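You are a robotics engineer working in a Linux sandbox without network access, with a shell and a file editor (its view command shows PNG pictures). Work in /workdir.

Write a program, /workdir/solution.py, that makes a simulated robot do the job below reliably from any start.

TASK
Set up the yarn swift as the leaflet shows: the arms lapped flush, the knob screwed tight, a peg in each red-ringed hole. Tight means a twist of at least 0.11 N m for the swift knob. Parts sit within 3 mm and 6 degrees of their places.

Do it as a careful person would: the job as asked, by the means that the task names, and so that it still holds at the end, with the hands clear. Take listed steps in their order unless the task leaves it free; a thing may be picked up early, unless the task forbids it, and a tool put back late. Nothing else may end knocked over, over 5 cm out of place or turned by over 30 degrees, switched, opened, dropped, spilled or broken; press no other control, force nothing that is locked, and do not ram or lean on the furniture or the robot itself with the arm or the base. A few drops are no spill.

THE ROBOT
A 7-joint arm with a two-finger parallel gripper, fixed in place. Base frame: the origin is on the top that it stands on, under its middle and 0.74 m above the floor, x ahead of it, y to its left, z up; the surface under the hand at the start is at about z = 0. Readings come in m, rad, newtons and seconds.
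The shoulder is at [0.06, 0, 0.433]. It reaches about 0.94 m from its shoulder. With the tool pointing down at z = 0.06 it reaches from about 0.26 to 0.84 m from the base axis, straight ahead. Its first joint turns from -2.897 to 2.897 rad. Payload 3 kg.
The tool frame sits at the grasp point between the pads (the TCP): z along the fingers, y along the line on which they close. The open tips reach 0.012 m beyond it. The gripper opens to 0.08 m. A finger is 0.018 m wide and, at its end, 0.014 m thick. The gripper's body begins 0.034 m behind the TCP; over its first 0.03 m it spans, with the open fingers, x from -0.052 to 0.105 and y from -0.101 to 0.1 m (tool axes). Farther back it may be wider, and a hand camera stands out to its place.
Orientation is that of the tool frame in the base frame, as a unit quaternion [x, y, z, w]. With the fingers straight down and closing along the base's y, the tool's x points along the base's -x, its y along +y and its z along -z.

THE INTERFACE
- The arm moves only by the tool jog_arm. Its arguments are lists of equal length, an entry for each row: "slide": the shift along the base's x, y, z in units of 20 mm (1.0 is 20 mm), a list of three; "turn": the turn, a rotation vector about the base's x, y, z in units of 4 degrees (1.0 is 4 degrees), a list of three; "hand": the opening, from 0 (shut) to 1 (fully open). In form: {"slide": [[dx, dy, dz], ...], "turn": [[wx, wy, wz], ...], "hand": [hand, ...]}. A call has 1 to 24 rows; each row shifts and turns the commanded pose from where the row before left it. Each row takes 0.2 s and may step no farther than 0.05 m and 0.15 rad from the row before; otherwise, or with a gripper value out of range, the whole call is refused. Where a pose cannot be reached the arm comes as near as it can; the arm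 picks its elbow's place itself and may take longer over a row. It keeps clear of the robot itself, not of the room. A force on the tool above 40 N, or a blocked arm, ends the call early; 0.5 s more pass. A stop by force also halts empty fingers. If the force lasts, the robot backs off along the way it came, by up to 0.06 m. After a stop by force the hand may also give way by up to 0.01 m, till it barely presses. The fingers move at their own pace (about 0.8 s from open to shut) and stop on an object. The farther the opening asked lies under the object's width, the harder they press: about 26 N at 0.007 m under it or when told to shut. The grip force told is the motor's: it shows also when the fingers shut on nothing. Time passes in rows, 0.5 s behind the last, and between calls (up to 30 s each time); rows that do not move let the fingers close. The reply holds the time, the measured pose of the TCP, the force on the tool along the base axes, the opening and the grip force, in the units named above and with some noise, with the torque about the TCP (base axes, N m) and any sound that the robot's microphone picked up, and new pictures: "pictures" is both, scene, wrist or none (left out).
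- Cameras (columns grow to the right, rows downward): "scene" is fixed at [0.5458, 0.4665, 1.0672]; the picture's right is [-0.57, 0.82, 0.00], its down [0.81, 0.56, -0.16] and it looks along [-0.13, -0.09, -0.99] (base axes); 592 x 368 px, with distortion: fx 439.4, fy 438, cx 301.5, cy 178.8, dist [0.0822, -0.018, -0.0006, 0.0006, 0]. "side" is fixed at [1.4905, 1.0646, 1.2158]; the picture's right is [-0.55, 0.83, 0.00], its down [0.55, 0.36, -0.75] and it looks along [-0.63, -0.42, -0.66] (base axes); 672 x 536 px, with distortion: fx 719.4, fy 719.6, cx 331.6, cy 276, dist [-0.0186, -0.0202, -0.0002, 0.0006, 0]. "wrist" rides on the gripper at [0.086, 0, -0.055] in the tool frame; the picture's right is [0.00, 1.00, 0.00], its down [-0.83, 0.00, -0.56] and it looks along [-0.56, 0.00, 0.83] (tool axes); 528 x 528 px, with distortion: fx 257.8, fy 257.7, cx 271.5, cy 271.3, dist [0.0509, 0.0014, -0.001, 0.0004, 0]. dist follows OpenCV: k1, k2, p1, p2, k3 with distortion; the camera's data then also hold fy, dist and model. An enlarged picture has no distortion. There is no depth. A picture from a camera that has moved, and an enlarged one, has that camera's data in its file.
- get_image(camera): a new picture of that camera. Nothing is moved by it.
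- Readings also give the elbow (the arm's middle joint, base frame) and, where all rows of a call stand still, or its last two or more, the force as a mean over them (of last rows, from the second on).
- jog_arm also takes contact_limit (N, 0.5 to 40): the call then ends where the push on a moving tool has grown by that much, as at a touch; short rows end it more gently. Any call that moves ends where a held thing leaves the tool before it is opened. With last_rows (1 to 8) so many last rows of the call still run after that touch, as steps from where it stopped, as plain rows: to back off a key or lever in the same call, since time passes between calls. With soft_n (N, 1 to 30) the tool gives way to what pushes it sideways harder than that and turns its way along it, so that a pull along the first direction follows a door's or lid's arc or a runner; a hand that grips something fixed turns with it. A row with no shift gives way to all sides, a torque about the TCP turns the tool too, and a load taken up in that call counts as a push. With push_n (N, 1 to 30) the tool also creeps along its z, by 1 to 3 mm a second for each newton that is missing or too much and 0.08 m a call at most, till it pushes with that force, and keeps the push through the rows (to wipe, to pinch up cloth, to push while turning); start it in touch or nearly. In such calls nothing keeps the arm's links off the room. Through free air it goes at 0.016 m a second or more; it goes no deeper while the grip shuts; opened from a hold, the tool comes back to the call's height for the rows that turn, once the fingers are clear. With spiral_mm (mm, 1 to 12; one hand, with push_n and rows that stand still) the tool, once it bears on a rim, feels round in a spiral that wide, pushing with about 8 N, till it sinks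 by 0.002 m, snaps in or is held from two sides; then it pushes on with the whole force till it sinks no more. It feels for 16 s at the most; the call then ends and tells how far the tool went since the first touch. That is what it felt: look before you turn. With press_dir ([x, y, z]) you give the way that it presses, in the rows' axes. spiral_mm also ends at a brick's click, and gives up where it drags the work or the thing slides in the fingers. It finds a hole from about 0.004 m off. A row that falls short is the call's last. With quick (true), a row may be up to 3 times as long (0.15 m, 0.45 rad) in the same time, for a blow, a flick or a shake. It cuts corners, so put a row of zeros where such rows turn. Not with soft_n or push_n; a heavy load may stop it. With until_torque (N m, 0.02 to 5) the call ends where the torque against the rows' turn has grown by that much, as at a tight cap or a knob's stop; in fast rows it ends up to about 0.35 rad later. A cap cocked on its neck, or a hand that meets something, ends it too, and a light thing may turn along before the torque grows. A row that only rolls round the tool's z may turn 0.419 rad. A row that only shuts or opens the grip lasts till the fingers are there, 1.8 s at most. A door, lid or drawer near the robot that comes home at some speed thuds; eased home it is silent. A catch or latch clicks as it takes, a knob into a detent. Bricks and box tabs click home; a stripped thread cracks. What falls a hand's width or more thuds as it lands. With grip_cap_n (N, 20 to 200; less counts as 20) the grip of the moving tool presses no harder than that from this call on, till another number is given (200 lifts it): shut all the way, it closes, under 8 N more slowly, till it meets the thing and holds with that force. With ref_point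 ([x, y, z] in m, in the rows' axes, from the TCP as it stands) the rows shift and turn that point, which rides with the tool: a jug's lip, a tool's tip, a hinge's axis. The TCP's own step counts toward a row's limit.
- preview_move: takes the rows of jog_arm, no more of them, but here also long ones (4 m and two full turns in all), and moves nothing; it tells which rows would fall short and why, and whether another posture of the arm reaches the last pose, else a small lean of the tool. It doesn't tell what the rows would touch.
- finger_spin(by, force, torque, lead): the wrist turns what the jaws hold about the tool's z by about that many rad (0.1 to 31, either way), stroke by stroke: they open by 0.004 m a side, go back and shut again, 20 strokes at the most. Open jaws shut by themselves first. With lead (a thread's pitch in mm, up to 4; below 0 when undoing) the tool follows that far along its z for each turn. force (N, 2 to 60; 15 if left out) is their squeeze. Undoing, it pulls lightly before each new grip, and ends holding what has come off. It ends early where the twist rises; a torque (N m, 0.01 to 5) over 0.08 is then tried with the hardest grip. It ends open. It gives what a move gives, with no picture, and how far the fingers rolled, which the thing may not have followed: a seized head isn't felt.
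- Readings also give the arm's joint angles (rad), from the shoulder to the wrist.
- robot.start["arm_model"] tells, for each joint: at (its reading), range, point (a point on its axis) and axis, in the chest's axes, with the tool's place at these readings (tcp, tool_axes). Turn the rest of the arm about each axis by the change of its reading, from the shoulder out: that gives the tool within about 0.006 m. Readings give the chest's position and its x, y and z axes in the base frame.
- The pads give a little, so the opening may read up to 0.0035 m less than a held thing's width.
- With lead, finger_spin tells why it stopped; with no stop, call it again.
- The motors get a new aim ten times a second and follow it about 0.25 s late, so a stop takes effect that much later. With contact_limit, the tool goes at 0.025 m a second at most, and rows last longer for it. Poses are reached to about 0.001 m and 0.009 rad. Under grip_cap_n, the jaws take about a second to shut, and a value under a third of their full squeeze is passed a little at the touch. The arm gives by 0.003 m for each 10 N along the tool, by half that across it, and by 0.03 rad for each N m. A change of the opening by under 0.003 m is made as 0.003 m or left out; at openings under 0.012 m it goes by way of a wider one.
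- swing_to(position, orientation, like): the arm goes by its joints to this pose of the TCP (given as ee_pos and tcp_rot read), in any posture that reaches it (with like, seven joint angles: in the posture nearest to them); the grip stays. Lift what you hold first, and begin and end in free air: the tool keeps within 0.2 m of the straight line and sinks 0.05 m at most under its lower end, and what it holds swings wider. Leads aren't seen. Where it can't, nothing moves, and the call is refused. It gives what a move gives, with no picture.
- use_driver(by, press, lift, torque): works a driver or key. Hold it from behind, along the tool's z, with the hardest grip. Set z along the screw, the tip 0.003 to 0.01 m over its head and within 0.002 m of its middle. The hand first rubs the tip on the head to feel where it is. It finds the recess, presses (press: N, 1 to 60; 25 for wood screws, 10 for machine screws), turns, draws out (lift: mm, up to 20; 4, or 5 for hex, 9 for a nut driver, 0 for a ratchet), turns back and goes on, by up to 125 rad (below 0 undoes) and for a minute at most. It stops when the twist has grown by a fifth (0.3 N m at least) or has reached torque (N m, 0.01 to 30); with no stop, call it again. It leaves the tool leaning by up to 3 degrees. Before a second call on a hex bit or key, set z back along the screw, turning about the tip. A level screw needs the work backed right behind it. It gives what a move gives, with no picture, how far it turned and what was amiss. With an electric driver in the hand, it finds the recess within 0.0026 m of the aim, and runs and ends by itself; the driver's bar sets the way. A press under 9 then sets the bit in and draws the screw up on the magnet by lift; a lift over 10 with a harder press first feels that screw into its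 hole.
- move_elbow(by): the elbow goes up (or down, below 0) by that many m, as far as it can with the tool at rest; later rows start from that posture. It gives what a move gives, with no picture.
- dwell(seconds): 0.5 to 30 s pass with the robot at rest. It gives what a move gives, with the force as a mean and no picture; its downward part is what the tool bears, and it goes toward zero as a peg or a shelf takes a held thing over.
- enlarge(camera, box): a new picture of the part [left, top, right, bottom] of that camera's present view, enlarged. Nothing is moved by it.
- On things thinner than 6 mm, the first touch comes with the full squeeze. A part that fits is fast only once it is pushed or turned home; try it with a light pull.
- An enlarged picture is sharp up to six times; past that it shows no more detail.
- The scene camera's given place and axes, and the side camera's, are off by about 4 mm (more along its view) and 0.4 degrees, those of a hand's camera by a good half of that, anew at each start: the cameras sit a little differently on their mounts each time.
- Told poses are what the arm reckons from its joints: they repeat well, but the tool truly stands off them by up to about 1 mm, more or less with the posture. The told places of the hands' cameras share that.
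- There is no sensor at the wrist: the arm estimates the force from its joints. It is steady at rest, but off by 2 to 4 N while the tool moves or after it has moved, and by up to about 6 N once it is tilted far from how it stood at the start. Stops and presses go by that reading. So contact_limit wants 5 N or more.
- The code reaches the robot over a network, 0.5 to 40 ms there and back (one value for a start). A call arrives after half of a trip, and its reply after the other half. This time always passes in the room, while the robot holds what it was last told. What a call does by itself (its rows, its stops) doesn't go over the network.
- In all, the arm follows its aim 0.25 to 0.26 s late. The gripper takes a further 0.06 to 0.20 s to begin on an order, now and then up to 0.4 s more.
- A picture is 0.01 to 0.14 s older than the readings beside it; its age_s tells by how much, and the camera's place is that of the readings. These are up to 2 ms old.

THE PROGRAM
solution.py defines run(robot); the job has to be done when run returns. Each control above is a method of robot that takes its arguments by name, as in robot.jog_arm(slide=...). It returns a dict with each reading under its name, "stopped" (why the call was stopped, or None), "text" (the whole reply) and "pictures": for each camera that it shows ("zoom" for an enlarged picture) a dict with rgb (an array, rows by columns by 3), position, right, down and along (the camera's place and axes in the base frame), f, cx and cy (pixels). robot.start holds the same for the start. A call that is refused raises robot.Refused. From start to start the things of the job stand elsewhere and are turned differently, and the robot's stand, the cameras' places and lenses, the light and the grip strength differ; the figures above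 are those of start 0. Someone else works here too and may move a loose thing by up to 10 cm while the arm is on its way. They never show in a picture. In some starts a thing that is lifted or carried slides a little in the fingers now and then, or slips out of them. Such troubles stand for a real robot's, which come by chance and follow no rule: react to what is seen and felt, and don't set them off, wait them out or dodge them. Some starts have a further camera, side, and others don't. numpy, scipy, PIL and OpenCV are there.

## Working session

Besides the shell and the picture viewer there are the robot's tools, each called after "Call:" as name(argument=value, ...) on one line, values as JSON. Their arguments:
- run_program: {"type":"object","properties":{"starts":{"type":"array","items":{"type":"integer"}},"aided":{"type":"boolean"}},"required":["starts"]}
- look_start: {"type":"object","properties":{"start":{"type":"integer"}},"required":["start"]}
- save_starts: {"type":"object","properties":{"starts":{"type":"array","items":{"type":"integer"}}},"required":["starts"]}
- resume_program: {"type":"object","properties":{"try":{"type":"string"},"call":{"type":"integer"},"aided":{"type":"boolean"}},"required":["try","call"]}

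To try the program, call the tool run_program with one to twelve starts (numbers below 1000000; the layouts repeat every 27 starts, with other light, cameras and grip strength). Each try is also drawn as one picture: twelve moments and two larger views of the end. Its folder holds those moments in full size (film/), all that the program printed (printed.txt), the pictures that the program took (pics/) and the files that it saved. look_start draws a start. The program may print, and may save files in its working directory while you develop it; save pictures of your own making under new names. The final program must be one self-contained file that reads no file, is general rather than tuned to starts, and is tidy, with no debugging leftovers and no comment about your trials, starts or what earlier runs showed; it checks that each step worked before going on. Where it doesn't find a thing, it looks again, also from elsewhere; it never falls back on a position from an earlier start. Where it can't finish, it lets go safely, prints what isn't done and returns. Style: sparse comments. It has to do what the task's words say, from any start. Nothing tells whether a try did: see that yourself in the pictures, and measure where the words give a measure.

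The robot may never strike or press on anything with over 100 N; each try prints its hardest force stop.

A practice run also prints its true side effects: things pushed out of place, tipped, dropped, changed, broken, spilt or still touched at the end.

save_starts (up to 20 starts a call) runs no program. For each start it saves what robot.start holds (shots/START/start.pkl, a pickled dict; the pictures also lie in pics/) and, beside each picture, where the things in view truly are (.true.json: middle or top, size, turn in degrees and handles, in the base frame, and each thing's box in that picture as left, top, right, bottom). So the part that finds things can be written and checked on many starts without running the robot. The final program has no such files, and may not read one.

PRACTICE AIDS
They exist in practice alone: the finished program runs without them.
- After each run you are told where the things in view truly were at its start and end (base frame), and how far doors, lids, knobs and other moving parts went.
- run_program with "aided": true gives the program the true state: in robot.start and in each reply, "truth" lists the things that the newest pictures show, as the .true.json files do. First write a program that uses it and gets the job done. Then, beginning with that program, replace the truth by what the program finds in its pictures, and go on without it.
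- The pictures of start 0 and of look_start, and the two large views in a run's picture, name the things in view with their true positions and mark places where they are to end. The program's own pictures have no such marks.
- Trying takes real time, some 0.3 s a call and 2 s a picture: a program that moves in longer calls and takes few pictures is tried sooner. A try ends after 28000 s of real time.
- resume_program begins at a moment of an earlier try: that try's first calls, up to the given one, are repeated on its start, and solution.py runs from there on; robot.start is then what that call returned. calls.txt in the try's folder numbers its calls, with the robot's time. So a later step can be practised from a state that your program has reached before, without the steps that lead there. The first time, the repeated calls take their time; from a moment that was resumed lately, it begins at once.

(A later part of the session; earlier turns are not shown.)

```bash
cd /workdir/dev; cat src/d_body.py src/e_hand.py
```

```text
# ---------------------------------------------------------------- the robot's body
# A pose is [x, y, z, yaw, tilt]: the hand camera looks along yaw; a positive tilt raises it.

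def spin(axes, angles):
    return turn(axes * np.asarray(angles)[..., None])


def tool_axes(poses):
    poses = np.asarray(poses)
    return spin(UP, poses[..., 3]) @ np.diag([-1.0, 1.0, -1.0]) @ spin(np.array([0.0, 1.0, 0.0]), poses[..., 4])


def tool_frame(pose):
    return Frame(pose[:3], tool_axes(pose))


def azimuth(poses):
    return bearing(poses[..., :3] - SHOULDER)


def poses_of(points, yaws, tilts):
    """Poses with each yaw counted the way that the wrist can turn."""
    poses = np.zeros(np.shape(yaws) + (5,))
    poses[..., :3], poses[..., 4] = points, tilts
    poses[..., 3] = azimuth(poses) + np.pi / 4 + wrap(yaws - azimuth(poses) - np.pi / 4)
    return poses


def raised(poses, height):
    return poses + np.r_[UP * height, 0, 0]


def within_reach(poses):
    """The poses, moved in or out so far that the elbow is neither folded nor stretched."""
    poses = np.array(poses)
    along, outward = tool_axes(poses)[..., 2], spin(UP, azimuth(poses))[..., 0]
    flange = poses[..., :3] - 0.207 * along - SHOULDER
    aside = flange - along * (flange * along).sum(-1, keepdims=True)
    wrist = flange - 0.088 * aside / length(aside)[..., None]
    radius = length(wrist * FLAT)
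    least, most = (np.sqrt(np.maximum(span ** 2 - wrist[..., 2] ** 2, 0.14 ** 2)) for span in (0.245, 0.712))
    poses[..., :3] += outward * (np.clip(radius, least, most) - radius)[..., None]
    return poses


def shaft(poses):
    """The way up from each pose: straight till the fingers are clear, then as the arm's reach allows."""
    straight = np.clip(poses[..., 2:3], 0.03, 0.045)
    way = {height: raised(poses, height) for height in np.arange(7) * 0.015}
    return np.array([pose + ramp(height, straight, 0.09) * (within_reach(pose) - pose) for height, pose in way.items()])


def glide(start, goal, bulge=None):
    """Poses along a straight way or, with a bulge, along an arc round the base."""
    swing = azimuth(goal) - azimuth(start)
    count = 2 + int(max(length(goal[:3] - start[:3]) / 0.02, abs(goal[3] - start[3]) / 0.12, abs(swing) / 0.05))
    share = np.linspace(0, 1, count)
    poses = np.linspace(start, goal, count)
    if bulge is not None:
        radii = np.linspace(*(length((pose[:3] - SHOULDER) * FLAT) for pose in (start, goal)), count)
        radii += bulge * np.sin(np.pi * share)
        poses[:, :2] = (SHOULDER + radii[:, None] * spin(UP, azimuth(start) + share * swing)[..., 0])[:, :2]
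    poses[:, 3] += azimuth(poses) - azimuth(start) - share * swing
    poses[1:-1] = within_reach(poses)[1:-1]
    return poses


def finger_boxes(opening):
    """Corner pairs of the fingers' boxes, in the tool's axes."""
    gap = opening / 2
    return [np.sort(np.array(box) * [1, side, 1], axis=0) for side in (1, -1)
            for box in (((-0.009, gap, -0.008), (0.009, gap + 0.014, 0.012)),
                        ((-0.011, gap + 0.005, -0.02), (0.011, gap + 0.021, -0.008)),
                        ((-0.011, gap + 0.008, -0.034), (0.011, gap + 0.027, -0.02)))]


HAND_BOXES = [np.array(box) for box in (((-0.024, -0.102, -0.06), (0.024, 0.102, -0.034)),
                                        ((-0.032, -0.104, -0.126), (0.032, 0.104, -0.06)),
                                        ((-0.053, -0.017, -0.09), (0.0, 0.017, -0.048)),
                                        ((0.0, -0.015, -0.1), (0.114, 0.015, -0.051)),
                                        ((-0.045, -0.09, -0.165), (0.045, 0.09, -0.1)))]
PALM = block((-0.02, 0.016), (-0.1, 0.1), (-0.045, -0.034))
STAND = np.vstack([block((-0.19, 0.15), (-0.13, 0.21), (0.07, 0.1), 0.03),
                   block((-0.16, -0.1), (0.13, 0.19), (0.1, 0.7), 0.06)])
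BASE = lathe((0.09, 0.13), (0.085, 0.16), (0.075, 0.19), (0.065, 0.22), at=SHOULDER[0])[::3]
BALL = Rotation.random(80, 0).apply(UP)


class Chain:
    """The arm's kinematics, for many postures at once."""

    def __init__(self, start):
        model, chest = start['arm_model'], Frame(start['chest position'], np.transpose(start['chest axes']))
        self.at, self.range = np.array(model['at']), np.array(model['range'])
        self.points, self.axes = chest(model['point']), np.array(model['axis']) @ chest.R.T
        self.axes /= length(self.axes)[:, None]
        self.tool = chest @ Frame(model['tcp'], np.transpose(model['tool_axes']))

    def forward(self, q):
        R, p = np.tile(np.eye(3), (len(q), 1, 1)), np.zeros((len(q), 3))
        points, axes = [], []
        for k in range(7):
            points.append(R @ self.points[k] + p)
            axes.append(R @ self.axes[k])
            R = R @ spin(self.axes[k], q[:, k] - self.at[k])
            p = points[-1] - R @ self.points[k]
        return np.stack(points, 1), np.stack(axes, 1), R @ self.tool.p + p, R @ self.tool.R

    def solve(self, poses):
        """Elbow-up joint angles for the poses, and how far they stay from the joints' ends."""
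        around = azimuth(poses)
        q = np.tile([0.0, 0.5, 0.0, 1.9, 0.0, 0.7, 0.0], (len(poses), 1))
        q[:, 0], q[:, 6] = around, around - poses[:, 3]
        wanted, used = tool_axes(poses), [0, 1, 3, 4, 5, 6]
        for _ in range(9):
            points, axes, p, R = self.forward(q)
            error = np.hstack([poses[:, :3] - p, 0.3 * Rotation.from_matrix(wanted @ R.transpose(0, 2, 1)).as_rotvec()])
            slope = np.concatenate([np.cross(axes, p[:, None] - points), 0.3 * axes], 2)[:, used]
            step = np.linalg.solve(slope @ slope.transpose(0, 2, 1) + 1e-4 * np.eye(6), slope @ error[..., None])[..., 0]
            q[:, used] += step / np.maximum(1, abs(step).max(1, keepdims=True) / 0.6)
        spare = np.minimum(q - self.range[:, 0], self.range[:, 1] - q).min(1)
        return q, np.where(length(error) < 0.001, np.minimum(spare, q[:, 3] - 0.55), -1)

    def limbs(self, q):
        """The links as (from, to, radius), from the wrist to the base."""
        points, axes, p, R = self.forward(q)
        shoulder, elbow, wrist = points[:, 1], points[:, 3], points[:, 4]
        forearm = wrist - 0.384 * axes[:, 4]
        bulge = wrist + 0.075 * axes[:, 5]
        return [(p - 0.17 * R[..., 2], p - 0.25 * R[..., 2], 0.055), (p - 0.207 * R[..., 2], wrist, 0.06),
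                (bulge, (forearm + wrist) / 2, 0.06), (forearm, wrist, 0.06),
                (elbow - 0.05 * axes[:, 3], elbow + 0.05 * axes[:, 3], 0.075),
                (shoulder, points[:, 2], 0.08), (shoulder - 0.3 * UP, shoulder, 0.125)]



def camera_of(picture):
    axes = np.transpose([picture['right'], picture['down'], picture['along']])
    return Frame(picture['position'], Rotation.from_matrix(axes).as_matrix())


class Hand:
    """Moves the arm and the gripper, and takes the pictures."""

    def __init__(self, robot):
        self.robot, self.state, self.chain = robot, robot.start, Chain(robot.start)
        self.asked, self.width, self.resting = min(self.opening, 0.08), 0.0, True
        self.lens = robot.start['pictures']['wrist']
        self.tool = Frame(robot.start['ee_pos'], self.chain.tool.R)
        self.mount = self.tool.inverse() @ camera_of(self.lens)
        self.wrist_shift, self.scene_shift, self.tone = Frame(), np.zeros(3), None

    @property
    def opening(self):
        return self.state['opening']

    @property
    def pose(self):
        axes = Rotation.from_quat(self.state['tcp_rot']).as_matrix()
        point = np.array(self.state['ee_pos'])
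        rough = azimuth(point) - self.state['joint angles'][6]
        return np.r_[point, rough + wrap(bearing(axes[:, 1]) - np.pi / 2 - rough), np.arcsin(axes[2, 0])]

    def note(self, reply, touch=False):
        """Take in the readings after a move. Returns whether a touch ended it."""
        self.state, self.resting = reply, False
        if self.width and self.opening < self.width - 0.004:
            self.width = 0.0
            raise Mishap('a part slipped out of the fingers')
        if reply['stopped'] and not touch:
            raise Mishap(f'the arm was stopped: {reply["stopped"]}')
        return bool(reply['stopped'])

    def jog(self, poses, **options):
        """One row to each pose. Returns whether a touch ended the call."""
        points = np.vstack([self.state['ee_pos'], poses[:, :3]])
        axes = Rotation.concatenate([Rotation.from_quat(self.state['tcp_rot']), Rotation.from_matrix(tool_axes(poses))])
        reply = self.robot.jog_arm(slide=(np.diff(points, axis=0) / 0.02).tolist(),
                                   turn=((axes[1:] * axes[:-1].inv()).as_rotvec(degrees=True) / 4).tolist(),
                                   hand=[self.asked / 0.08] * len(poses), **options)
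        return self.note(reply, 'contact_limit' in options)

    def swing(self, leg):
        """Cross free air by the joints, in short stretches; this keeps the elbow up."""
        stops = leg[np.linspace(0, len(leg) - 1, 2 + len(leg) // 7).round().astype(int)[1:]]
        for pose, joints in zip(stops, self.chain.solve(stops)[0]):
            try:
                self.note(self.robot.swing_to(position=pose[:3].tolist(), like=joints.tolist(),
                                              orientation=Rotation.from_matrix(tool_axes(pose)).as_quat().tolist()))
            except self.robot.Refused:
                self.follow([pose])

    def follow(self, *legs, step=0.03, **options):
        """Go along the legs, each a list of poses. Returns whether a touch ended the move."""
        rows = [self.pose]
        for leg in legs:
            leg = np.vstack([rows[-1], leg])
            moves = np.diff(leg, axis=0)
            clock = np.r_[0, np.cumsum(np.maximum(length(moves[:, :3]) / step, length(moves[:, 3:]) / 0.12))]
            ticks = np.linspace(0, clock[-1], int(clock[-1]) + 2)[1:]
            rows += [*np.column_stack([np.interp(ticks, clock, column) for column in leg.T]), leg[-1]]
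        rows = np.array(rows[1:] + rows[-1:])
        for first in range(0, len(rows), 24):
            if first and length(self.pose[:3] - rows[first - 1, :3]) > 0.015:
                raise Mishap('the arm could not follow its way')
            if self.jog(rows[first:first + 24], **options):
                return True
        return False

    def move(self, goal, step=0.03, within=0.002):
        for _ in range(3):
            self.follow([goal], step=step)
            if length((self.pose - goal) * [1, 1, 1, 0.1, 0.1]) < within:
                return
        if length(self.pose[:3] - goal[:3]) > 0.003:
            raise Mishap('a pose is out of reach')

    def feel(self, way, force):
        """Creep along the way. Returns whether something stopped the hand before its end."""
        return self.follow(way, step=0.004, contact_limit=force)

    def rise(self):
        self.follow(shaft(self.pose)[1:], step=0.015)

    def grip(self, opening):
        self.asked, self.width = opening, 0.0
        for _ in range(2):
            self.jog(np.tile(self.pose, (3, 1)))

    def rest(self):
        if not self.resting:
            self.note(self.robot.dwell(seconds=0.5))
            self.resting = True

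    def wrist_view(self, picture):
        self.tool = Frame(self.state['ee_pos'], camera_of(picture).R @ self.mount.R.T)
        if self.tone is None:
            self.tone = table_tone(chroma(picture['rgb']).reshape(-1, 3))
        view = View(picture, self.tool @ self.mount @ self.wrist_shift, self.tone)
        for body in [PALM] + [block(*box.T) for box in finger_boxes(self.opening)]:
            view.hide(self.tool(body))
        return view

    def look(self):
        self.rest()
        return self.wrist_view(self.robot.get_image(camera='wrist')['pictures']['wrist'])

    def zoom(self, point, radius):
        """An enlarged wrist picture of what lies within the radius of a point."""
        self.rest()
        local = (tool_frame(self.pose) @ self.mount @ self.wrist_shift).inverse()(point)
        size, depth = len(self.lens['rgb']), max(local[2], 0.02)
        half = int(np.clip(self.lens['f'] * radius / depth, 44, size / 2 - 1))
        middle = local[:2] / depth * self.lens['f'] + [self.lens['cx'], self.lens['cy']]
        x, y = np.clip(middle, half, size - half - 1).astype(int).tolist()
        reply = self.robot.enlarge(camera='wrist', box=[x - half, y - half, x + half, y + half])
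        return self.wrist_view(reply['pictures']['zoom'])

    def hide_robot(self, view, joints):
        joints = np.array([joints])
        for start, end, radius in self.chain.limbs(joints):
            view.hide(np.vstack([start + BALL * (radius + 0.015), end + BALL * (radius + 0.015)]))
        tool = Frame(*(part[0] for part in self.chain.forward(joints)[2:]))
        for box in HAND_BOXES + finger_boxes(0.08):
            view.hide(tool(block(*box.T)))
        view.hide(STAND[STAND[:, 2] <= 0.1])

    def overview(self):
        picture = self.robot.get_image(camera='scene')['pictures']['scene']
        view = View(picture, Frame(self.scene_shift) @ camera_of(picture),
                    table_tone(chroma(picture['rgb']).reshape(-1, 3)))
        self.hide_robot(view, self.state['joint angles'])
        return view
```

```bash
cd /workdir/dev; cat src/f_bench.py
```

```text
# ---------------------------------------------------------------- planning

BLOCKED = 1000.0
TILTS = (0.0, 0.1, -0.1, 0.2, -0.2, 0.3, -0.3, 0.4, -0.4, 0.5, -0.5, 0.6, 0.7, 0.85)
AROUND = np.arange(36) * np.pi / 18


def crowding(gap):
    return 10 * np.exp(-np.maximum(gap, -0.01) / 0.007) + BLOCKED * (gap < 0.001)


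def outside(points, box):
    return length(points - np.clip(points, *box))


def fan(point, yaws, tilts):
    return poses_of(point, *(angles.ravel() for angles in np.meshgrid(yaws, tilts)))


def grasps(kind, frame, tilts=TILTS):
    """The poses that take a part between the pads, with the fingertips clear of what it rests on."""
    axis = frame.R[:, 0 if kind.offset else 2]
    poses = fan(frame(kind.middle), AROUND if abs(axis[2]) > 0.99 else bearing(axis) + np.array([0, np.pi]), tilts)
    poses[:, :3] += kind.offset * np.outer(np.cos(poses[:, 3] - bearing(axis)), axis)
    cos, sin = np.cos(poses[:, 4]), abs(np.sin(poses[:, 4]))
    lowest = frame(kind.bulk)[:, 2].min() + 0.012 * cos + 0.009 * sin + 0.0016
    poses[:, :3] -= tool_axes(poses)[..., 2] * np.maximum(0.0053, (lowest - poses[:, 2]) / cos)[:, None]
    return poses


def presses(kind, frame):
    """The poses that set the shut fingertips on top of a part."""
    centre, body = frame(kind.centre), frame(kind.bulk)
    top = body[length((body - centre) * FLAT) < 0.025, 2].max()
    poses = fan(centre * FLAT + UP * top, AROUND[::2], TILTS)
    axes = tool_axes(poses)
    poses[:, :3] += 0.009 * np.sign(poses[:, 4:]) * axes[..., 0] - 0.012 * axes[..., 2]
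    return poses


def upright_tilt(held):
    """The tool's tilt at which the held part is upright."""
    return np.arctan2(held.R[0, 2], -held.R[2, 2])


def gripped(kind, pose, frame):
    """How a part lies in the fingers after a grasp; the pads square it up."""
    held = tool_frame(pose).inverse() @ frame
    axes = tool_axes([0, 0, 0, 0, upright_tilt(held)]).T
    return Frame(held(kind.middle) * [1, 0, 1] - axes @ kind.middle, axes)


def placings(kind, held, seat):
    """The poses that set the held part upright on its seat."""
    yaws = bearing(seat.R[:, 0]) + AROUND[::18 if kind.offset else 2]
    return poses_of(seat.p - tool_axes(poses_of(seat.p, yaws, upright_tilt(held))) @ held.p, yaws, upright_tilt(held))


def somersault(frame):
    """The way that takes an arm by its end, swings it under the hand and lays it back turned over."""
    arc = np.linspace(0, np.pi / 2, 10)
    along = np.r_[[-0.17] * 4, 0.17 - 0.43 * (1 - np.sin(arc[1:]))]
    height = np.r_[0.0165, 0.2, 0.41, 0.41, 0.36 * np.cos(arc[1:]) + 0.009 * np.sin(arc[1:]) + 0.007]
    tilts = np.r_[[0.85] * 3, -1.0 * ramp(arc, np.pi / 2, np.pi / 4)]
    points = frame.p * FLAT + np.outer(along, frame.R[:, 0] * FLAT) + np.outer(height, UP)
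    way = poses_of(points, np.full(len(points), bearing(-frame.R[:, 0])), tilts)
    way[:, 3] = way[0, 3]
    return way


class Bench:
    """Where things are on the table, and how much room they leave the robot."""

    def __init__(self, chain):
        self.chain, self.at, self.fixtures = chain, {}, {'stand': (STAND, 0.005), 'base': (BASE, 0.0)}

    def supposing(self, places):
        bench = copy(self)
        bench.at = {**self.at, **places}
        return bench

    def obstacles(self, skip=()):
        """Point clouds by name, each with the margin that it needs."""
        parts = {name: (frame(KINDS[name].bulk), 0.0) for name, frame in self.at.items()}
        return {name: obstacle for name, obstacle in {**self.fixtures, **parts}.items() if name not in skip}

    def gap(self, points):
        return np.min([cKDTree(cloud).query(points)[0] - margin for cloud, margin in self.obstacles().values()], axis=0)

    def clearances(self, name, frames, skip=()):
        """How near a part would come to the other things in each of these frames."""
        obstacles = self.obstacles([name, *skip]).values()
        points = np.vstack([cloud for cloud, _ in obstacles])
        margins = np.concatenate([np.full(len(cloud), margin) for cloud, margin in obstacles])
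        return np.array([(outside(frame.inverse()(points), KINDS[name].box) - margins).min() for frame in frames])

    def cost(self, poses, opening, touch=(), load=()):
        """For each pose, how near it comes to obstacles, the table and the joints' ends.

        load lists what rides with the tool, as (frame, box); it and the fingers may touch the
        parts named in touch.
        """
        joints, spare = self.chain.solve(poses)
        total = 4 * np.exp(-np.maximum(spare, 0) / 0.06) + BLOCKED * (spare < 0.02)
        axes, limbs = tool_axes(poses), self.chain.limbs(joints)[:5]
        palm = [(Frame(), box) for box in HAND_BOXES]
        whole = palm + [(Frame(), box) for box in finger_boxes(opening)] + list(load)
        corners = np.vstack([frame(block(*box.T)) for frame, box in whole])
        total += BLOCKED * (poses[:, 2] + (axes[:, 2] @ corners.T).min(1) < -0.005)
        total += crowding(poses[:, 2] + (axes[:, 2] @ corners[:8 * len(palm)].T).min(1))
        for name, (cloud, margin) in self.obstacles().items():
            gap = np.ones(len(poses))
            near = np.flatnonzero((cKDTree(cloud).query(poses[:, :3])[0] < 0.26) & (total < BLOCKED))
            local = (cloud - poses[near, None, :3]) @ axes[near]
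            for frame, box in palm if name in touch else whole:
                gap[near] = np.minimum(gap[near], outside(frame.inverse()(local), box).min(1))
            tall = cloud[cloud[:, 2] > 0.095]
            for start, end, radius in limbs if len(tall) and name != 'base' else ():
                span, offset = (end - start)[:, None], tall - start[:, None]
                share = np.clip((offset * span).sum(2) / (span ** 2).sum(2), 0, 1)
                gap = np.minimum(gap, length(offset - share[..., None] * span).min(1) - radius)
            total += crowding(gap - margin)
        return total

    def approach_costs(self, poses, opening, touch=(), load=()):
        """The cost of coming down to each pose from above."""
        costs = self.cost(poses, opening, touch, load) + 12 * abs(poses[:, 4])
        for stage in shaft(poses)[1:]:
            free = costs < BLOCKED
            if free.any():
                above = self.cost(stage[free], opening, touch, load)
                costs[free] += np.where(above < BLOCKED, above / 3, above) + 30 * length((stage - poses)[free, :2])
        return costs

    def grasp_costs(self, name, tilts=TILTS):
        """The cost of each grasp, counting what is in the part's way when it is lifted."""
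        kind, frame = KINDS[name], self.at[name]
        poses, on_edge = grasps(kind, frame, tilts), name in ARMS and abs(frame.R[2, 2]) < 0.7
        costs = self.approach_costs(poses, kind.opening, [name]) + BLOCKED * on_edge
        free = costs < BLOCKED
        for stage in shaft(poses[free])[2:] if free.any() else ():
            lifts, which = np.unique(np.round((stage - poses[free])[:, :3] * 200) / 200, axis=0, return_inverse=True)
            gaps = self.clearances(name, [Frame(lift) @ frame for lift in lifts], ['stand'] + ['foot'] * bool(frame.p[2] > 0.035))
            costs[free] += np.where(gaps > 0.001, crowding(gaps) / 5, BLOCKED)[which.ravel()]
        return costs

    def press_costs(self, name):
        return self.approach_costs(presses(KINDS[name], self.at[name]), 0.0, [name])

    def placing_costs(self, name, held, seat):
        kind = KINDS[name]
        poses = placings(kind, held, seat)
        if abs(poses[0, 4]) > 1:
            return np.full(len(poses), BLOCKED)
        return self.approach_costs(poses, kind.opening, [name, 'foot', 'ring', *ARMS], [(held, kind.box)])

    def route(self, start, goal, opening, load, sagged):
        """The legs of the way to the goal: up, across and down, no higher than needed."""
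        swing, best = abs(azimuth(goal) - azimuth(start)), (np.inf, None)
        bulges = [None] * bool(swing < 1.5) + [0.0, 0.1, -0.1] * bool(swing > 0.3)
        for height in (0.0, 0.11, 0.14, 0.17, 0.21, 0.26, 0.32, 0.4):
            climbs = np.maximum(height - np.array([start[2], goal[2]]), 0)
            first, second = (within_reach(raised(pose, climb)) for pose, climb in zip((start, goal), climbs))
            up, down = glide(start, first), glide(second, goal)
            for extra, bulge in enumerate(bulges):
                total = (100 if load else 30) * climbs.min() + 2 * (height < max(start[2], goal[2]) - 0.03) + extra
                if total < best[0]:
                    across = glide(first, second, bulge)
                    costs = self.cost(across, opening, load=load + sagged)
                    if costs.max() < BLOCKED:
                        total += costs.sum() + self.cost(np.vstack([up, down]), opening, load=load).sum()
                        best = min(best, (total, (up, across, down)), key=lambda route: route[0])
        if best[1] is None:
            raise Trouble('there is no free way for the arm')
        return best[1]
```

```bash
cd /workdir/dev; cat src/g_scout.py
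```

```text
# ---------------------------------------------------------------- finding things

MIDDLE, HIGH = np.array([0.4, 0.0, 0.0]), 0.42
PARKS = poses_of(SHOULDER * FLAT + UP * HIGH + 0.4 * spin(UP, np.linspace(-1.5, 1.5, 7))[..., 0],
                 np.linspace(-1.5, 1.5, 7), 0.0)
ON_TABLE = np.array([0.02, 0.02, 0, 0, 0, 0.2])
LEAFLETS, LOOSE = ('leaflet', 'second leaflet'), (*ARMS, 'ring', 'knob')


class Scout:
    """Moves about the table and keeps track of the parts."""

    def __init__(self, robot):
        self.hand = Hand(robot)
        self.bench = Bench(self.hand.chain)
        self.at = self.bench.at
        self.holding, self.held, self.built = None, None, ['foot']
        self.racked, self.room, self.arms_told_apart = list(PEGS), None, False

    @property
    def load(self):
        return [(self.held, KINDS[self.holding].box)] if self.holding else []

    def travel(self, goal):
        """Go to a pose in free air, leaving room for the held part to slide or sag on the way."""
        sag = Frame((0, 0, 0.01), turn([0, -0.2 * (self.holding in ARMS), 0]))
        sagged = [(sag @ held, box) for held, box in self.load]
        up, across, down = self.bench.route(self.hand.pose, goal, max(self.hand.opening, self.hand.asked), self.load, sagged)
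        if len(across) > 4:
            self.hand.follow(up)
            self.hand.swing(across)
            self.hand.follow(down)
        else:
            self.hand.follow(up, across, down)
        if length((self.hand.pose - goal)[:4]) > 0.004:
            self.hand.move(goal)

    def hide_others(self, view, skip, level=0.0):
        """Hide what may stand in front of something that lies at this level."""
        bodies = [frame(KINDS[name].bulk) for name, frame in self.at.items() if name not in skip]
        if self.holding:
            bodies.append((self.hand.tool @ self.held)(KINDS[self.holding].bulk))
        for body in bodies:
            if body[:, 2].max() > level + 0.003:
                view.hide(body if body[:, 2].min() > level - 0.003 else body[body[:, 2] > level + 0.003],
                          int(np.clip(0.002 * view.zoom(body), 2, 30)))
        return view

    def sightings(self, view, name, patterns, least, middle=MIDDLE, half=0.9):
        """The places in a view that look like a part, the likeliest first."""
        self.hide_others(view, [name] + self.racked * (name == 'rack') + ['foot', 'rack'] * (name in ('ring', 'knob', *PEGS)))
        for leaflet in LEAFLETS & self.bench.fixtures.keys():
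            view.hide(self.bench.fixtures[leaflet][0])
        return [frame for pattern in patterns for score, frame in search(view, pattern, middle, half) if score > least]

    def slot(self, peg):
        return self.at['rack'] @ Frame((RACK_SLOTS[PEGS.index(peg)], 0, RACK_SEAT))

    def put(self, name, frame):
        self.at[name] = frame
        if name == 'rack':
            self.at.update({peg: self.slot(peg) for peg in self.racked})

    def clear_overview(self):
        """The scene camera's view, with what the robot hides filled in from other postures."""
        view = self.hand.overview()
        joints, masks = self.hand.chain.solve(PARKS)[0], []
        for posture in joints:
            blank = copy(view)
            blank.seen = view.whole
            self.hand.hide_robot(blank, posture)
            masks.append(blank.seen)
        for _ in range(2):
            gains = np.array([np.mean(mask * (1 - view.seen)) for mask in masks])
            if gains.max() < 0.004:
                break
            detour = abs(azimuth(PARKS) - azimuth(self.hand.pose))
            self.travel(PARKS[np.argmax(gains - 0.001 * detour)])
            other = self.hand.overview()
            fresh = other.seen > view.seen
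            view.rgb[fresh], view.seen[fresh] = other.rgb[fresh], 1
        return view

    def survey(self):
        """Note what the scene camera shows. Returns its view."""
        self.hand.follow([within_reach(raised(self.hand.pose, max(HIGH - self.hand.pose[2], 0)))])
        view = self.clear_overview()
        for name, least in zip(LEAFLETS, (0.18, 0.35)):
            score, frame = search(view, LEAFLET_PATTERN, MIDDLE, 0.95, 0.01)[0]
            if score > least:
                frame = fit([view], LEAFLET, frame, [0.02, 0.02, 0, 0, 0, 0.1], 0.025)[0]
                self.bench.fixtures[name] = frame(LEAFLET_BULK), 0.012
                view.hide(frame(LEAFLET.solids[0][1]))
        for name in ('foot', 'rack', *LOOSE):
            for frame in self.sightings(view, name, KINDS[name].patterns[:1], 0.45 if name in ARMS else 0.72)[:1]:
                self.put(name, frame)
        return view

    def note_clutter(self, view):
        """Anything else of wood or brass on the table counts as an obstacle."""
        count, cell = 95, 0.01
        table = ground_plan(view, view.colour('table'), MIDDLE, count, cell) > 0.5
        _, labels, sizes, _ = cv2.connectedComponentsWithStats(cv2.erode(np.uint8(table), np.ones((3, 3))))
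        top = np.zeros(table.shape, np.uint8)
        cv2.fillConvexPoly(top, cv2.convexHull(cv2.findNonZero(np.uint8(labels == 1 + np.argmax(sizes[1:, 4])))), 1)
        things = (ground_plan(view, view.colour('dark wood'), MIDDLE, count, cell, 0.02) > 0.5) & (top > 0)
        points = MIDDLE + np.c_[(np.argwhere(things) - count) * cell, np.zeros(things.sum())]
        points = points[self.bench.gap(points) > 0.03] if len(points) else points
        if len(points):
            self.bench.fixtures['clutter'] = np.vstack([points[::2] + UP * z for z in (0.02, 0.06, 0.095)]), 0.008

    def hover(self, point, height, swing=0.0):
        """Go above a point (beside it, with an arm in the hand), turning by about `swing` either way."""
        for level in np.arange(height, HIGH + 0.08, 0.07):
            poses = poses_of(point * FLAT + UP * level, AROUND[::3], 0.0)
            poses[:, :3] += 0.13 * (self.holding in ARMS) * tool_axes(poses)[..., 1]
            poses = within_reach(poses)
            costs = self.bench.cost(poses, 0.08, load=self.load)
            costs += (0.3 + swing) * abs(abs(poses[:, 3] - self.hand.pose[3]) - swing)
            if costs.min() < BLOCKED:
                return self.travel(poses[np.argmin(costs)])

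    def lookouts(self, last):
        """Views from more and more places, each with the square that is worth searching in it."""
        if last:
            self.hover(last.p, 0.3)
            yield self.hand.look(), last.p, 0.25
        yield self.clear_overview(), MIDDLE, 0.9
        if last:
            self.spin_cross(lambda bench, angle: BLOCKED * max(0.5 - abs(angle), 0))
            self.hover(last.p, 0.3, 2.0)
            yield self.hand.look(), last.p, 0.25
        for radius, angle in [(0.45, a) for a in np.linspace(-1.5, 1.5, 6)] + [(0.7, a) for a in np.linspace(1.4, -1.4, 7)]:
            point = SHOULDER * FLAT + radius * heading(angle)
            self.hover(point, HIGH)
            yield self.hand.look(), point, 0.4

    def find(self, name):
        """Look for a part that is not where it was thought to be, and tell how it lies."""
        kind, last = KINDS[name], self.at.get(name)
        known = [frame.p for frame in self.at.values()]
        self.at.pop(name, None)
        self.racked = [peg for peg in self.racked if peg != name]
        if name in PEGS and self.identify(name, self.trace_peg(last(kind.centre))):
            return None
        for view, middle, half in self.lookouts(last):
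            places = self.sightings(view, name, kind.patterns, 0.5, middle, half)
            for place in [place for place in places if not known or length(known - place.p).min() < 0.4][:3]:
                if not kind.width:
                    return self.put(name, place)
                if self.identify(name, self.trace_peg(place.p) if name in PEGS else kind.rests(place)):
                    return None
        raise Trouble(f'the {name} is nowhere to be seen')

    def trace_peg(self, point):
        """The frames, head or tenon first, of a stray rod near a point that looks blue from three sides."""
        def blueness(points):
            return sum(sample(field, view.project(points.reshape(len(points), -1, 3))) for view, field in fields)

        fields = []
        for swing in (0.0, 1.5, 3.0):
            self.hover(point, 0.24, swing)
            view = self.hide_others(self.hand.look(), [name for name in self.at if name not in PEGS])
            blue = np.uint8(view.colour('blue') * view.seen > 0.5)
            other = self.hide_others(view, ['foot', 'rack']).seen * (1 - blue)
            fields.append((view, np.minimum(cv2.distanceTransform(blue, cv2.DIST_L2, 3), 6) - 4 * other))
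        cells = point * FLAT + grid(*[np.arange(-30, 30) * 0.004] * 2, np.arange(2, 32) * 0.004)
        centres = cells[np.argsort(-blueness(cells.reshape(60, -1, 3)).ravel())[:400]]
        axes = Rotation.random(600, 0).as_matrix()
        rods = centres[:, None, None] + axes[:, None, :, 2] * np.linspace(-0.036, 0.042, 7)[:, None]
        scores = blueness(rods).reshape(rods.shape[:3]).mean(2) - 99 * (rods[..., 2].min(2) < 0.002)
        k, turned = np.unravel_index(np.argmax(scores), scores.shape)
        frame, centre = Frame(centres[k], axes[turned]), KINDS[PEGS[0]].centre
        return [frame @ Frame(UP * along, turn([0, pitch, 0])) @ Frame(-centre)
                for along, pitch in product((0, 0.007, -0.007, 0.014, -0.014, 0.021, -0.021), (0, np.pi)) if scores.max() > 4]

    def close_up(self, name, frame):
        centre = frame(KINDS[name].centre)
        return self.hide_others(self.hand.zoom(centre, KINDS[name].radius + 0.03), [name], max(centre[2], 0.024))

    def identify(self, name, guesses):
        """Tell from two sides which guess of a part's frame is right. Returns whether any is."""
        def score(frame):
            return np.mean([view.match(kind.shape, frame, 0.0006) for view in views])

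        if not guesses:
            return False
        kind, views = KINDS[name], []
        centre = guesses[0](kind.centre)
        for swing in (0.0, 2.0):
            self.hover(centre, centre[2] + 0.15, swing)
            views.append(self.close_up(name, guesses[0]))
        levels = [fit(views, kind.shape, guess, ON_TABLE, 0.015)[0] for guess in guesses]
        level = max(levels, key=score)
        leaning = max((fit(views, kind.shape, frame, [0.01] * 3 + [0.15] * 3, 0.006)[0] for frame in guesses + levels), key=score)
        frame = leaning if score(leaning) > score(level) + 0.1 * (name not in PEGS) else level
        lowest = frame(kind.bulk)[:, 2].min()
        if score(frame) > 0.6:
            self.at[name] = Frame(-UP * lowest * (lowest < 0.002)) @ frame
        return score(frame) > 0.6

    def inspect(self, name):
        self.hover(self.at[name](KINDS[name].centre), 0.17)
        if not self.locate(name):
            self.find(name)

    def calibrate(self):
        """Find how the hand camera sits on its mount, from several looks at the foot."""
        for _ in range(3):
            foot = self.at['foot']
            yaws = azimuth(foot.p) + np.linspace(-1.7, 3.2, 13)
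            low = within_reach(poses_of(foot.p + UP * 0.115, yaws, 0.0))
            costs = self.bench.cost(low, 0.08, ['foot'])
            first = np.argmin(costs[:-8] + costs[4:-4] + costs[8:])
            order = [first, first + 4, first + 8][::1 if self.hand.pose[3] < low[first + 4, 3] else -1]
            views = []
            for k, lift in zip(np.repeat(order, 2), (0.13, 0, 0, 0.13, 0.13, 0)):
                self.travel(within_reach(raised(low[k], lift)))
                views.append(self.hide_others(self.hand.look(), ['foot']))
            frame, quality, shift = fit(views, FOOT, foot, ON_TABLE, 0.025, camera_slack=[0.003] * 3 + [0.005] * 3)
            if quality > 0.6:
                self.hand.wrist_shift = shift
                self.at['foot'] = frame
                return
            self.find('foot')
        raise Trouble('the foot cannot be measured')

    def measure_rack(self):
        for _ in range(3):
            self.hover(self.at['rack'].p, 0.21)
            if self.locate_rack(self.at['rack'].p, 0.11):
                return
            self.find('rack')
        raise Trouble('the rack cannot be measured')

    def find_missing(self, *names):
        for name in names:
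            if name not in self.at:
                self.find(name)

    def take_bearings(self):
        """Survey the table; the foot and the rack, measured from near by, then correct the rest."""
        view = self.survey()
        self.find_missing('foot', 'rack')
        rough = dict(self.at)
        self.calibrate()
        self.measure_rack()
        offsets = [self.at[name].p - rough[name].p for name in ('foot', 'rack')]
        offset = np.mean([offset for offset in offsets if length(offset) < 0.02] or [np.zeros(3)], axis=0)
        self.hand.scene_shift, view.camera = offset, Frame(offset) @ view.camera
        self.at.update({name: Frame(offset) @ frame for name, frame in self.at.items() if name in LOOSE})
        self.bench.fixtures.update({name: (cloud + offset, margin)
                                    for name, (cloud, margin) in self.bench.fixtures.items() if name in LEAFLETS})
        self.find_missing(*LOOSE)
        self.at.update(zip(ARMS, sorted((self.at[arm] for arm in ARMS), key=lambda arm: length(arm.p - self.at['foot'].p))))
        self.note_clutter(view)
        self.room = Delaunay(np.vstack([frame(KINDS[name].bulk) for name, frame in self.at.items()])[:, :2])

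    def locate(self, name):
        """Measure a loose part from just above it. Returns whether it is there."""
        kind, guess = KINDS[name], self.at[name]
        if name in self.racked:
            return self.locate_rack(guess.p, 0.075)
        if name in ARMS and abs(guess.R[2, 2]) > 0.7 and length((guess.p - self.at['foot'].p) * FLAT) > 0.01:
            return self.locate_arm(name)
        view = self.close_up(name, guess)
        frame, quality, _ = max((fit([view], kind.shape, guess, ON_TABLE, reach) for reach in (0.004, 0.015)), key=lambda result: result[1])
        if quality > 0.55:
            self.at[name] = frame
        return quality > 0.55

    def locate_arm(self, name):
        """Measure an arm and see which way its notch faces; the first one seen tells the two apart."""
        shape, hub, rough = KINDS[name].shape, HUBS[name], self.at[name]
        level = rough(ARM_BULK)[:, 2].min()
        wide = self.hide_others(self.hand.look(), [name], level)
        rough = fit([wide], shape, rough, [0.01, 0.02, 0, 0, 0, 0.1], 0.015, rough.R)[0]
        close = self.hide_others(self.hand.zoom(rough(KINDS[name].centre) + UP * 0.005, 0.03), [name], rough.p[2] + 0.009 * rough.R[2, 2])
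        if sample(close.seen, close.project(rough(grid([-NOTCH, 0, NOTCH], [0], [0.009])))[None]).min() < 1:
            return False
        for guess in (rough, rough @ OVERTURNED):
            starts = [guess @ Frame((along, 0, 0)) for along in np.linspace(-0.015, 0.015, 21)]
            starts.sort(key=lambda start: -close.match(hub, start, 0.001))
            frame = max((fit([wide, close], shape, start, [0.005, 0.002, 0, 0, 0, 0.02], 0.002, guess.R)[0] for start in starts[:2]),
                        key=lambda frame: close.match(hub, frame))
            if close.match(hub, frame) > 0.6:
                self.at[name] = frame
                if frame.R[2, 2] < 0 and not self.arms_told_apart:
                    self.at.update(zip(ARMS, (self.at[ARMS[1]], frame @ OVERTURNED)))
                self.arms_told_apart = True
                return True
        return False

    def locate_rack(self, point, radius):
        shape = Shape([(colour, points + [x, 0, RACK_SEAT]) for peg, x in zip(PEGS, RACK_SLOTS) if peg in self.racked
                       for colour, points in SEATED_PEG.solids])
        view = self.hide_others(self.hand.zoom(point * FLAT + UP * 0.07, radius), ['rack', *self.racked], 0.03)
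        slack = [0.01, 0.01, 0, 0, 0, 0.05 * (len(self.racked) > 1)]
        rack, quality, _ = max((fit([view], shape, self.at['rack'] @ Frame(shift), slack, 0.008)
                                for shift in grid([0, -0.008, 0.008], [0, -0.008, 0.008], [0])), key=lambda result: result[1])
        if quality > 0.5:
            self.put('rack', rack)
        return quality > 0.5

    def measure_held(self):
        """How the part lies in the fingers now; it can slide and pivot between the pads."""
        kind, peg = KINDS[self.holding], self.holding in PEGS
        part = tool_frame(self.hand.pose) @ self.held
        views = [self.hand.zoom(part(UP * z), 0.035) for z in ((0.02, 0.08) if peg else kind.middle[2:])]
        if self.holding in ARMS:
            views.append(self.hand.look())
        tool, best = self.hand.tool, (0, self.held)
        pitches = np.arange(-8, 6) * 0.15 if self.holding in ARMS else np.arange(-3, 4) * 0.1
        sinks = np.arange(7 if peg else 3) * 0.005
        for sink, pitch in sorted(product(sinks, pitches), key=lambda slide: slide[0] + 0.03 * abs(slide[1])):
            guess = Frame(-UP * sink) @ tool @ Frame(R=turn([0, pitch, 0])) @ self.held
            frame = fit(views, kind.shape, guess, [0.003, 0.0007, 0.003, 0.004, 0.06, 0.006], 0.005, tool.R)[0]
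            quality, held = np.mean([view.match(kind.shape, frame) for view in views]), tool.inverse() @ frame
            slide = length((held(kind.middle) - self.held(kind.middle)) * [1, 1, 0.4]) * (self.holding not in ARMS)
            if quality > 0.55 and quality - 20 * slide > best[0]:
                best = quality - 20 * slide, held
            if quality > 0.85:
                break
        self.held = best[1]
        return best[0] > 0

    def measure_foot(self):
        view = self.hide_others(self.hand.look(), ['foot'])
        frame, quality, _ = fit([view], FOOT, self.at['foot'], ON_TABLE, 0.012)
        if quality > 0.5:
            self.move_swift(frame.p)
        return quality > 0.5

    def move_swift(self, point):
        offset = Frame(point - self.at['foot'].p)
        self.at.update({name: offset @ self.at[name] for name in self.built})

    def measure_cross(self, name, focus=None, turns=(0,)):
        """Measure how a mounted arm has turned and dipped on the spindle."""
        old = self.at[name]
        views = [self.hand.look()]
        if focus is not None:
            views.append(self.hand.zoom(old(focus), 0.04))
        for view in views:
            self.hide_others(view, [name], CROSS_TOP - 0.005)
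        frame, quality, _ = max((fit(views, KINDS[name].shape, old @ upright((0, 0, 0), yaw),
                                     [0.0007, 0.0007, 0.0007, 0.03, 0.05, 0.1], 0.012, old.R) for yaw in turns),
                                key=lambda result: result[1])
        if quality > 0.55:
            change = frame @ old.inverse()
            self.at.update({part: change @ self.at[part] for part in self.built if part in ARMS + PEGS})
        return quality > 0.55

    def find_swift(self):
        """Look for the foot and what is on it again, after it has been shifted or spun."""
        for _ in range(3):
            self.hover(self.at['foot'].p, 0.26)
            if self.measure_foot():
                if 'lower arm' not in self.built or self.measure_cross('lower arm', turns=np.arange(-8, 9) * 0.1):
                    return
            places = {name: self.at.pop(name) for name in self.built}
            self.at['foot'] = places['foot']
            self.find('foot')
            point = self.at['foot'].p
            self.at.update(places)
            self.move_swift(point)
        raise Trouble('the swift cannot be measured')

    def spin_cross(self, effort):
        """Spin the cross by one of its arms, where that lowers effort(bench, angle) enough."""
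        def spun(angle):
            change = upright(hub, angle) @ Frame(-hub)
            return self.bench.supposing({part: change @ self.at[part] for part in parts})

        def carried(angle):
            return np.c_[upright(hub, angle)(handles[:, :3] - hub), handles[:, 3] + angle, handles[:, 4]]

        parts = [part for part in self.built if part in ARMS + PEGS and part in self.at]
        if not parts:
            return
        hub = self.at['foot'].p
        handles = np.vstack([fan(self.at[arm]((x, 0, 0.0145)), bearing(self.at[arm].R[:, 0]) + AROUND[::18], TILTS[:5])
                             for arm in parts if arm in ARMS for x in (-0.07, 0.07)])
        costs, best = self.bench.approach_costs(handles, 0.036, ARMS), (effort(self.bench, 0) - 100, 0, None)
        for sense in (1, -1):
            totals = costs.copy()
            for angle in sense * AROUND[1:19]:
                bench = spun(angle)
                totals += bench.cost(carried(angle), 0.036, ARMS) / 5
                if min(bench.clearances(arm, [bench.at[arm]], self.built)[0] for arm in parts if arm in ARMS) < 0.008:
                    break
                if totals.min() < 100 and totals.min() + 10 * abs(angle) < best[0] - 30:
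                    best = min(best, (effort(bench, angle) + totals.min() + 10 * abs(angle), angle, np.argmin(totals)), key=lambda plan: plan[0])
        _, angle, choice = best
        if angle:
            self.hand.asked = 0.036
            self.travel(shaft(handles[choice])[-1])
            if not self.hand.feel(shaft(handles[choice])[::-1], 10):
                self.hand.feel([carried(step)[choice] for step in np.linspace(0, angle, 18)], 15)
                self.at.update(spun(self.hand.pose[3] - handles[choice, 3]).at)
            self.hand.rise()
            self.find_swift()
```

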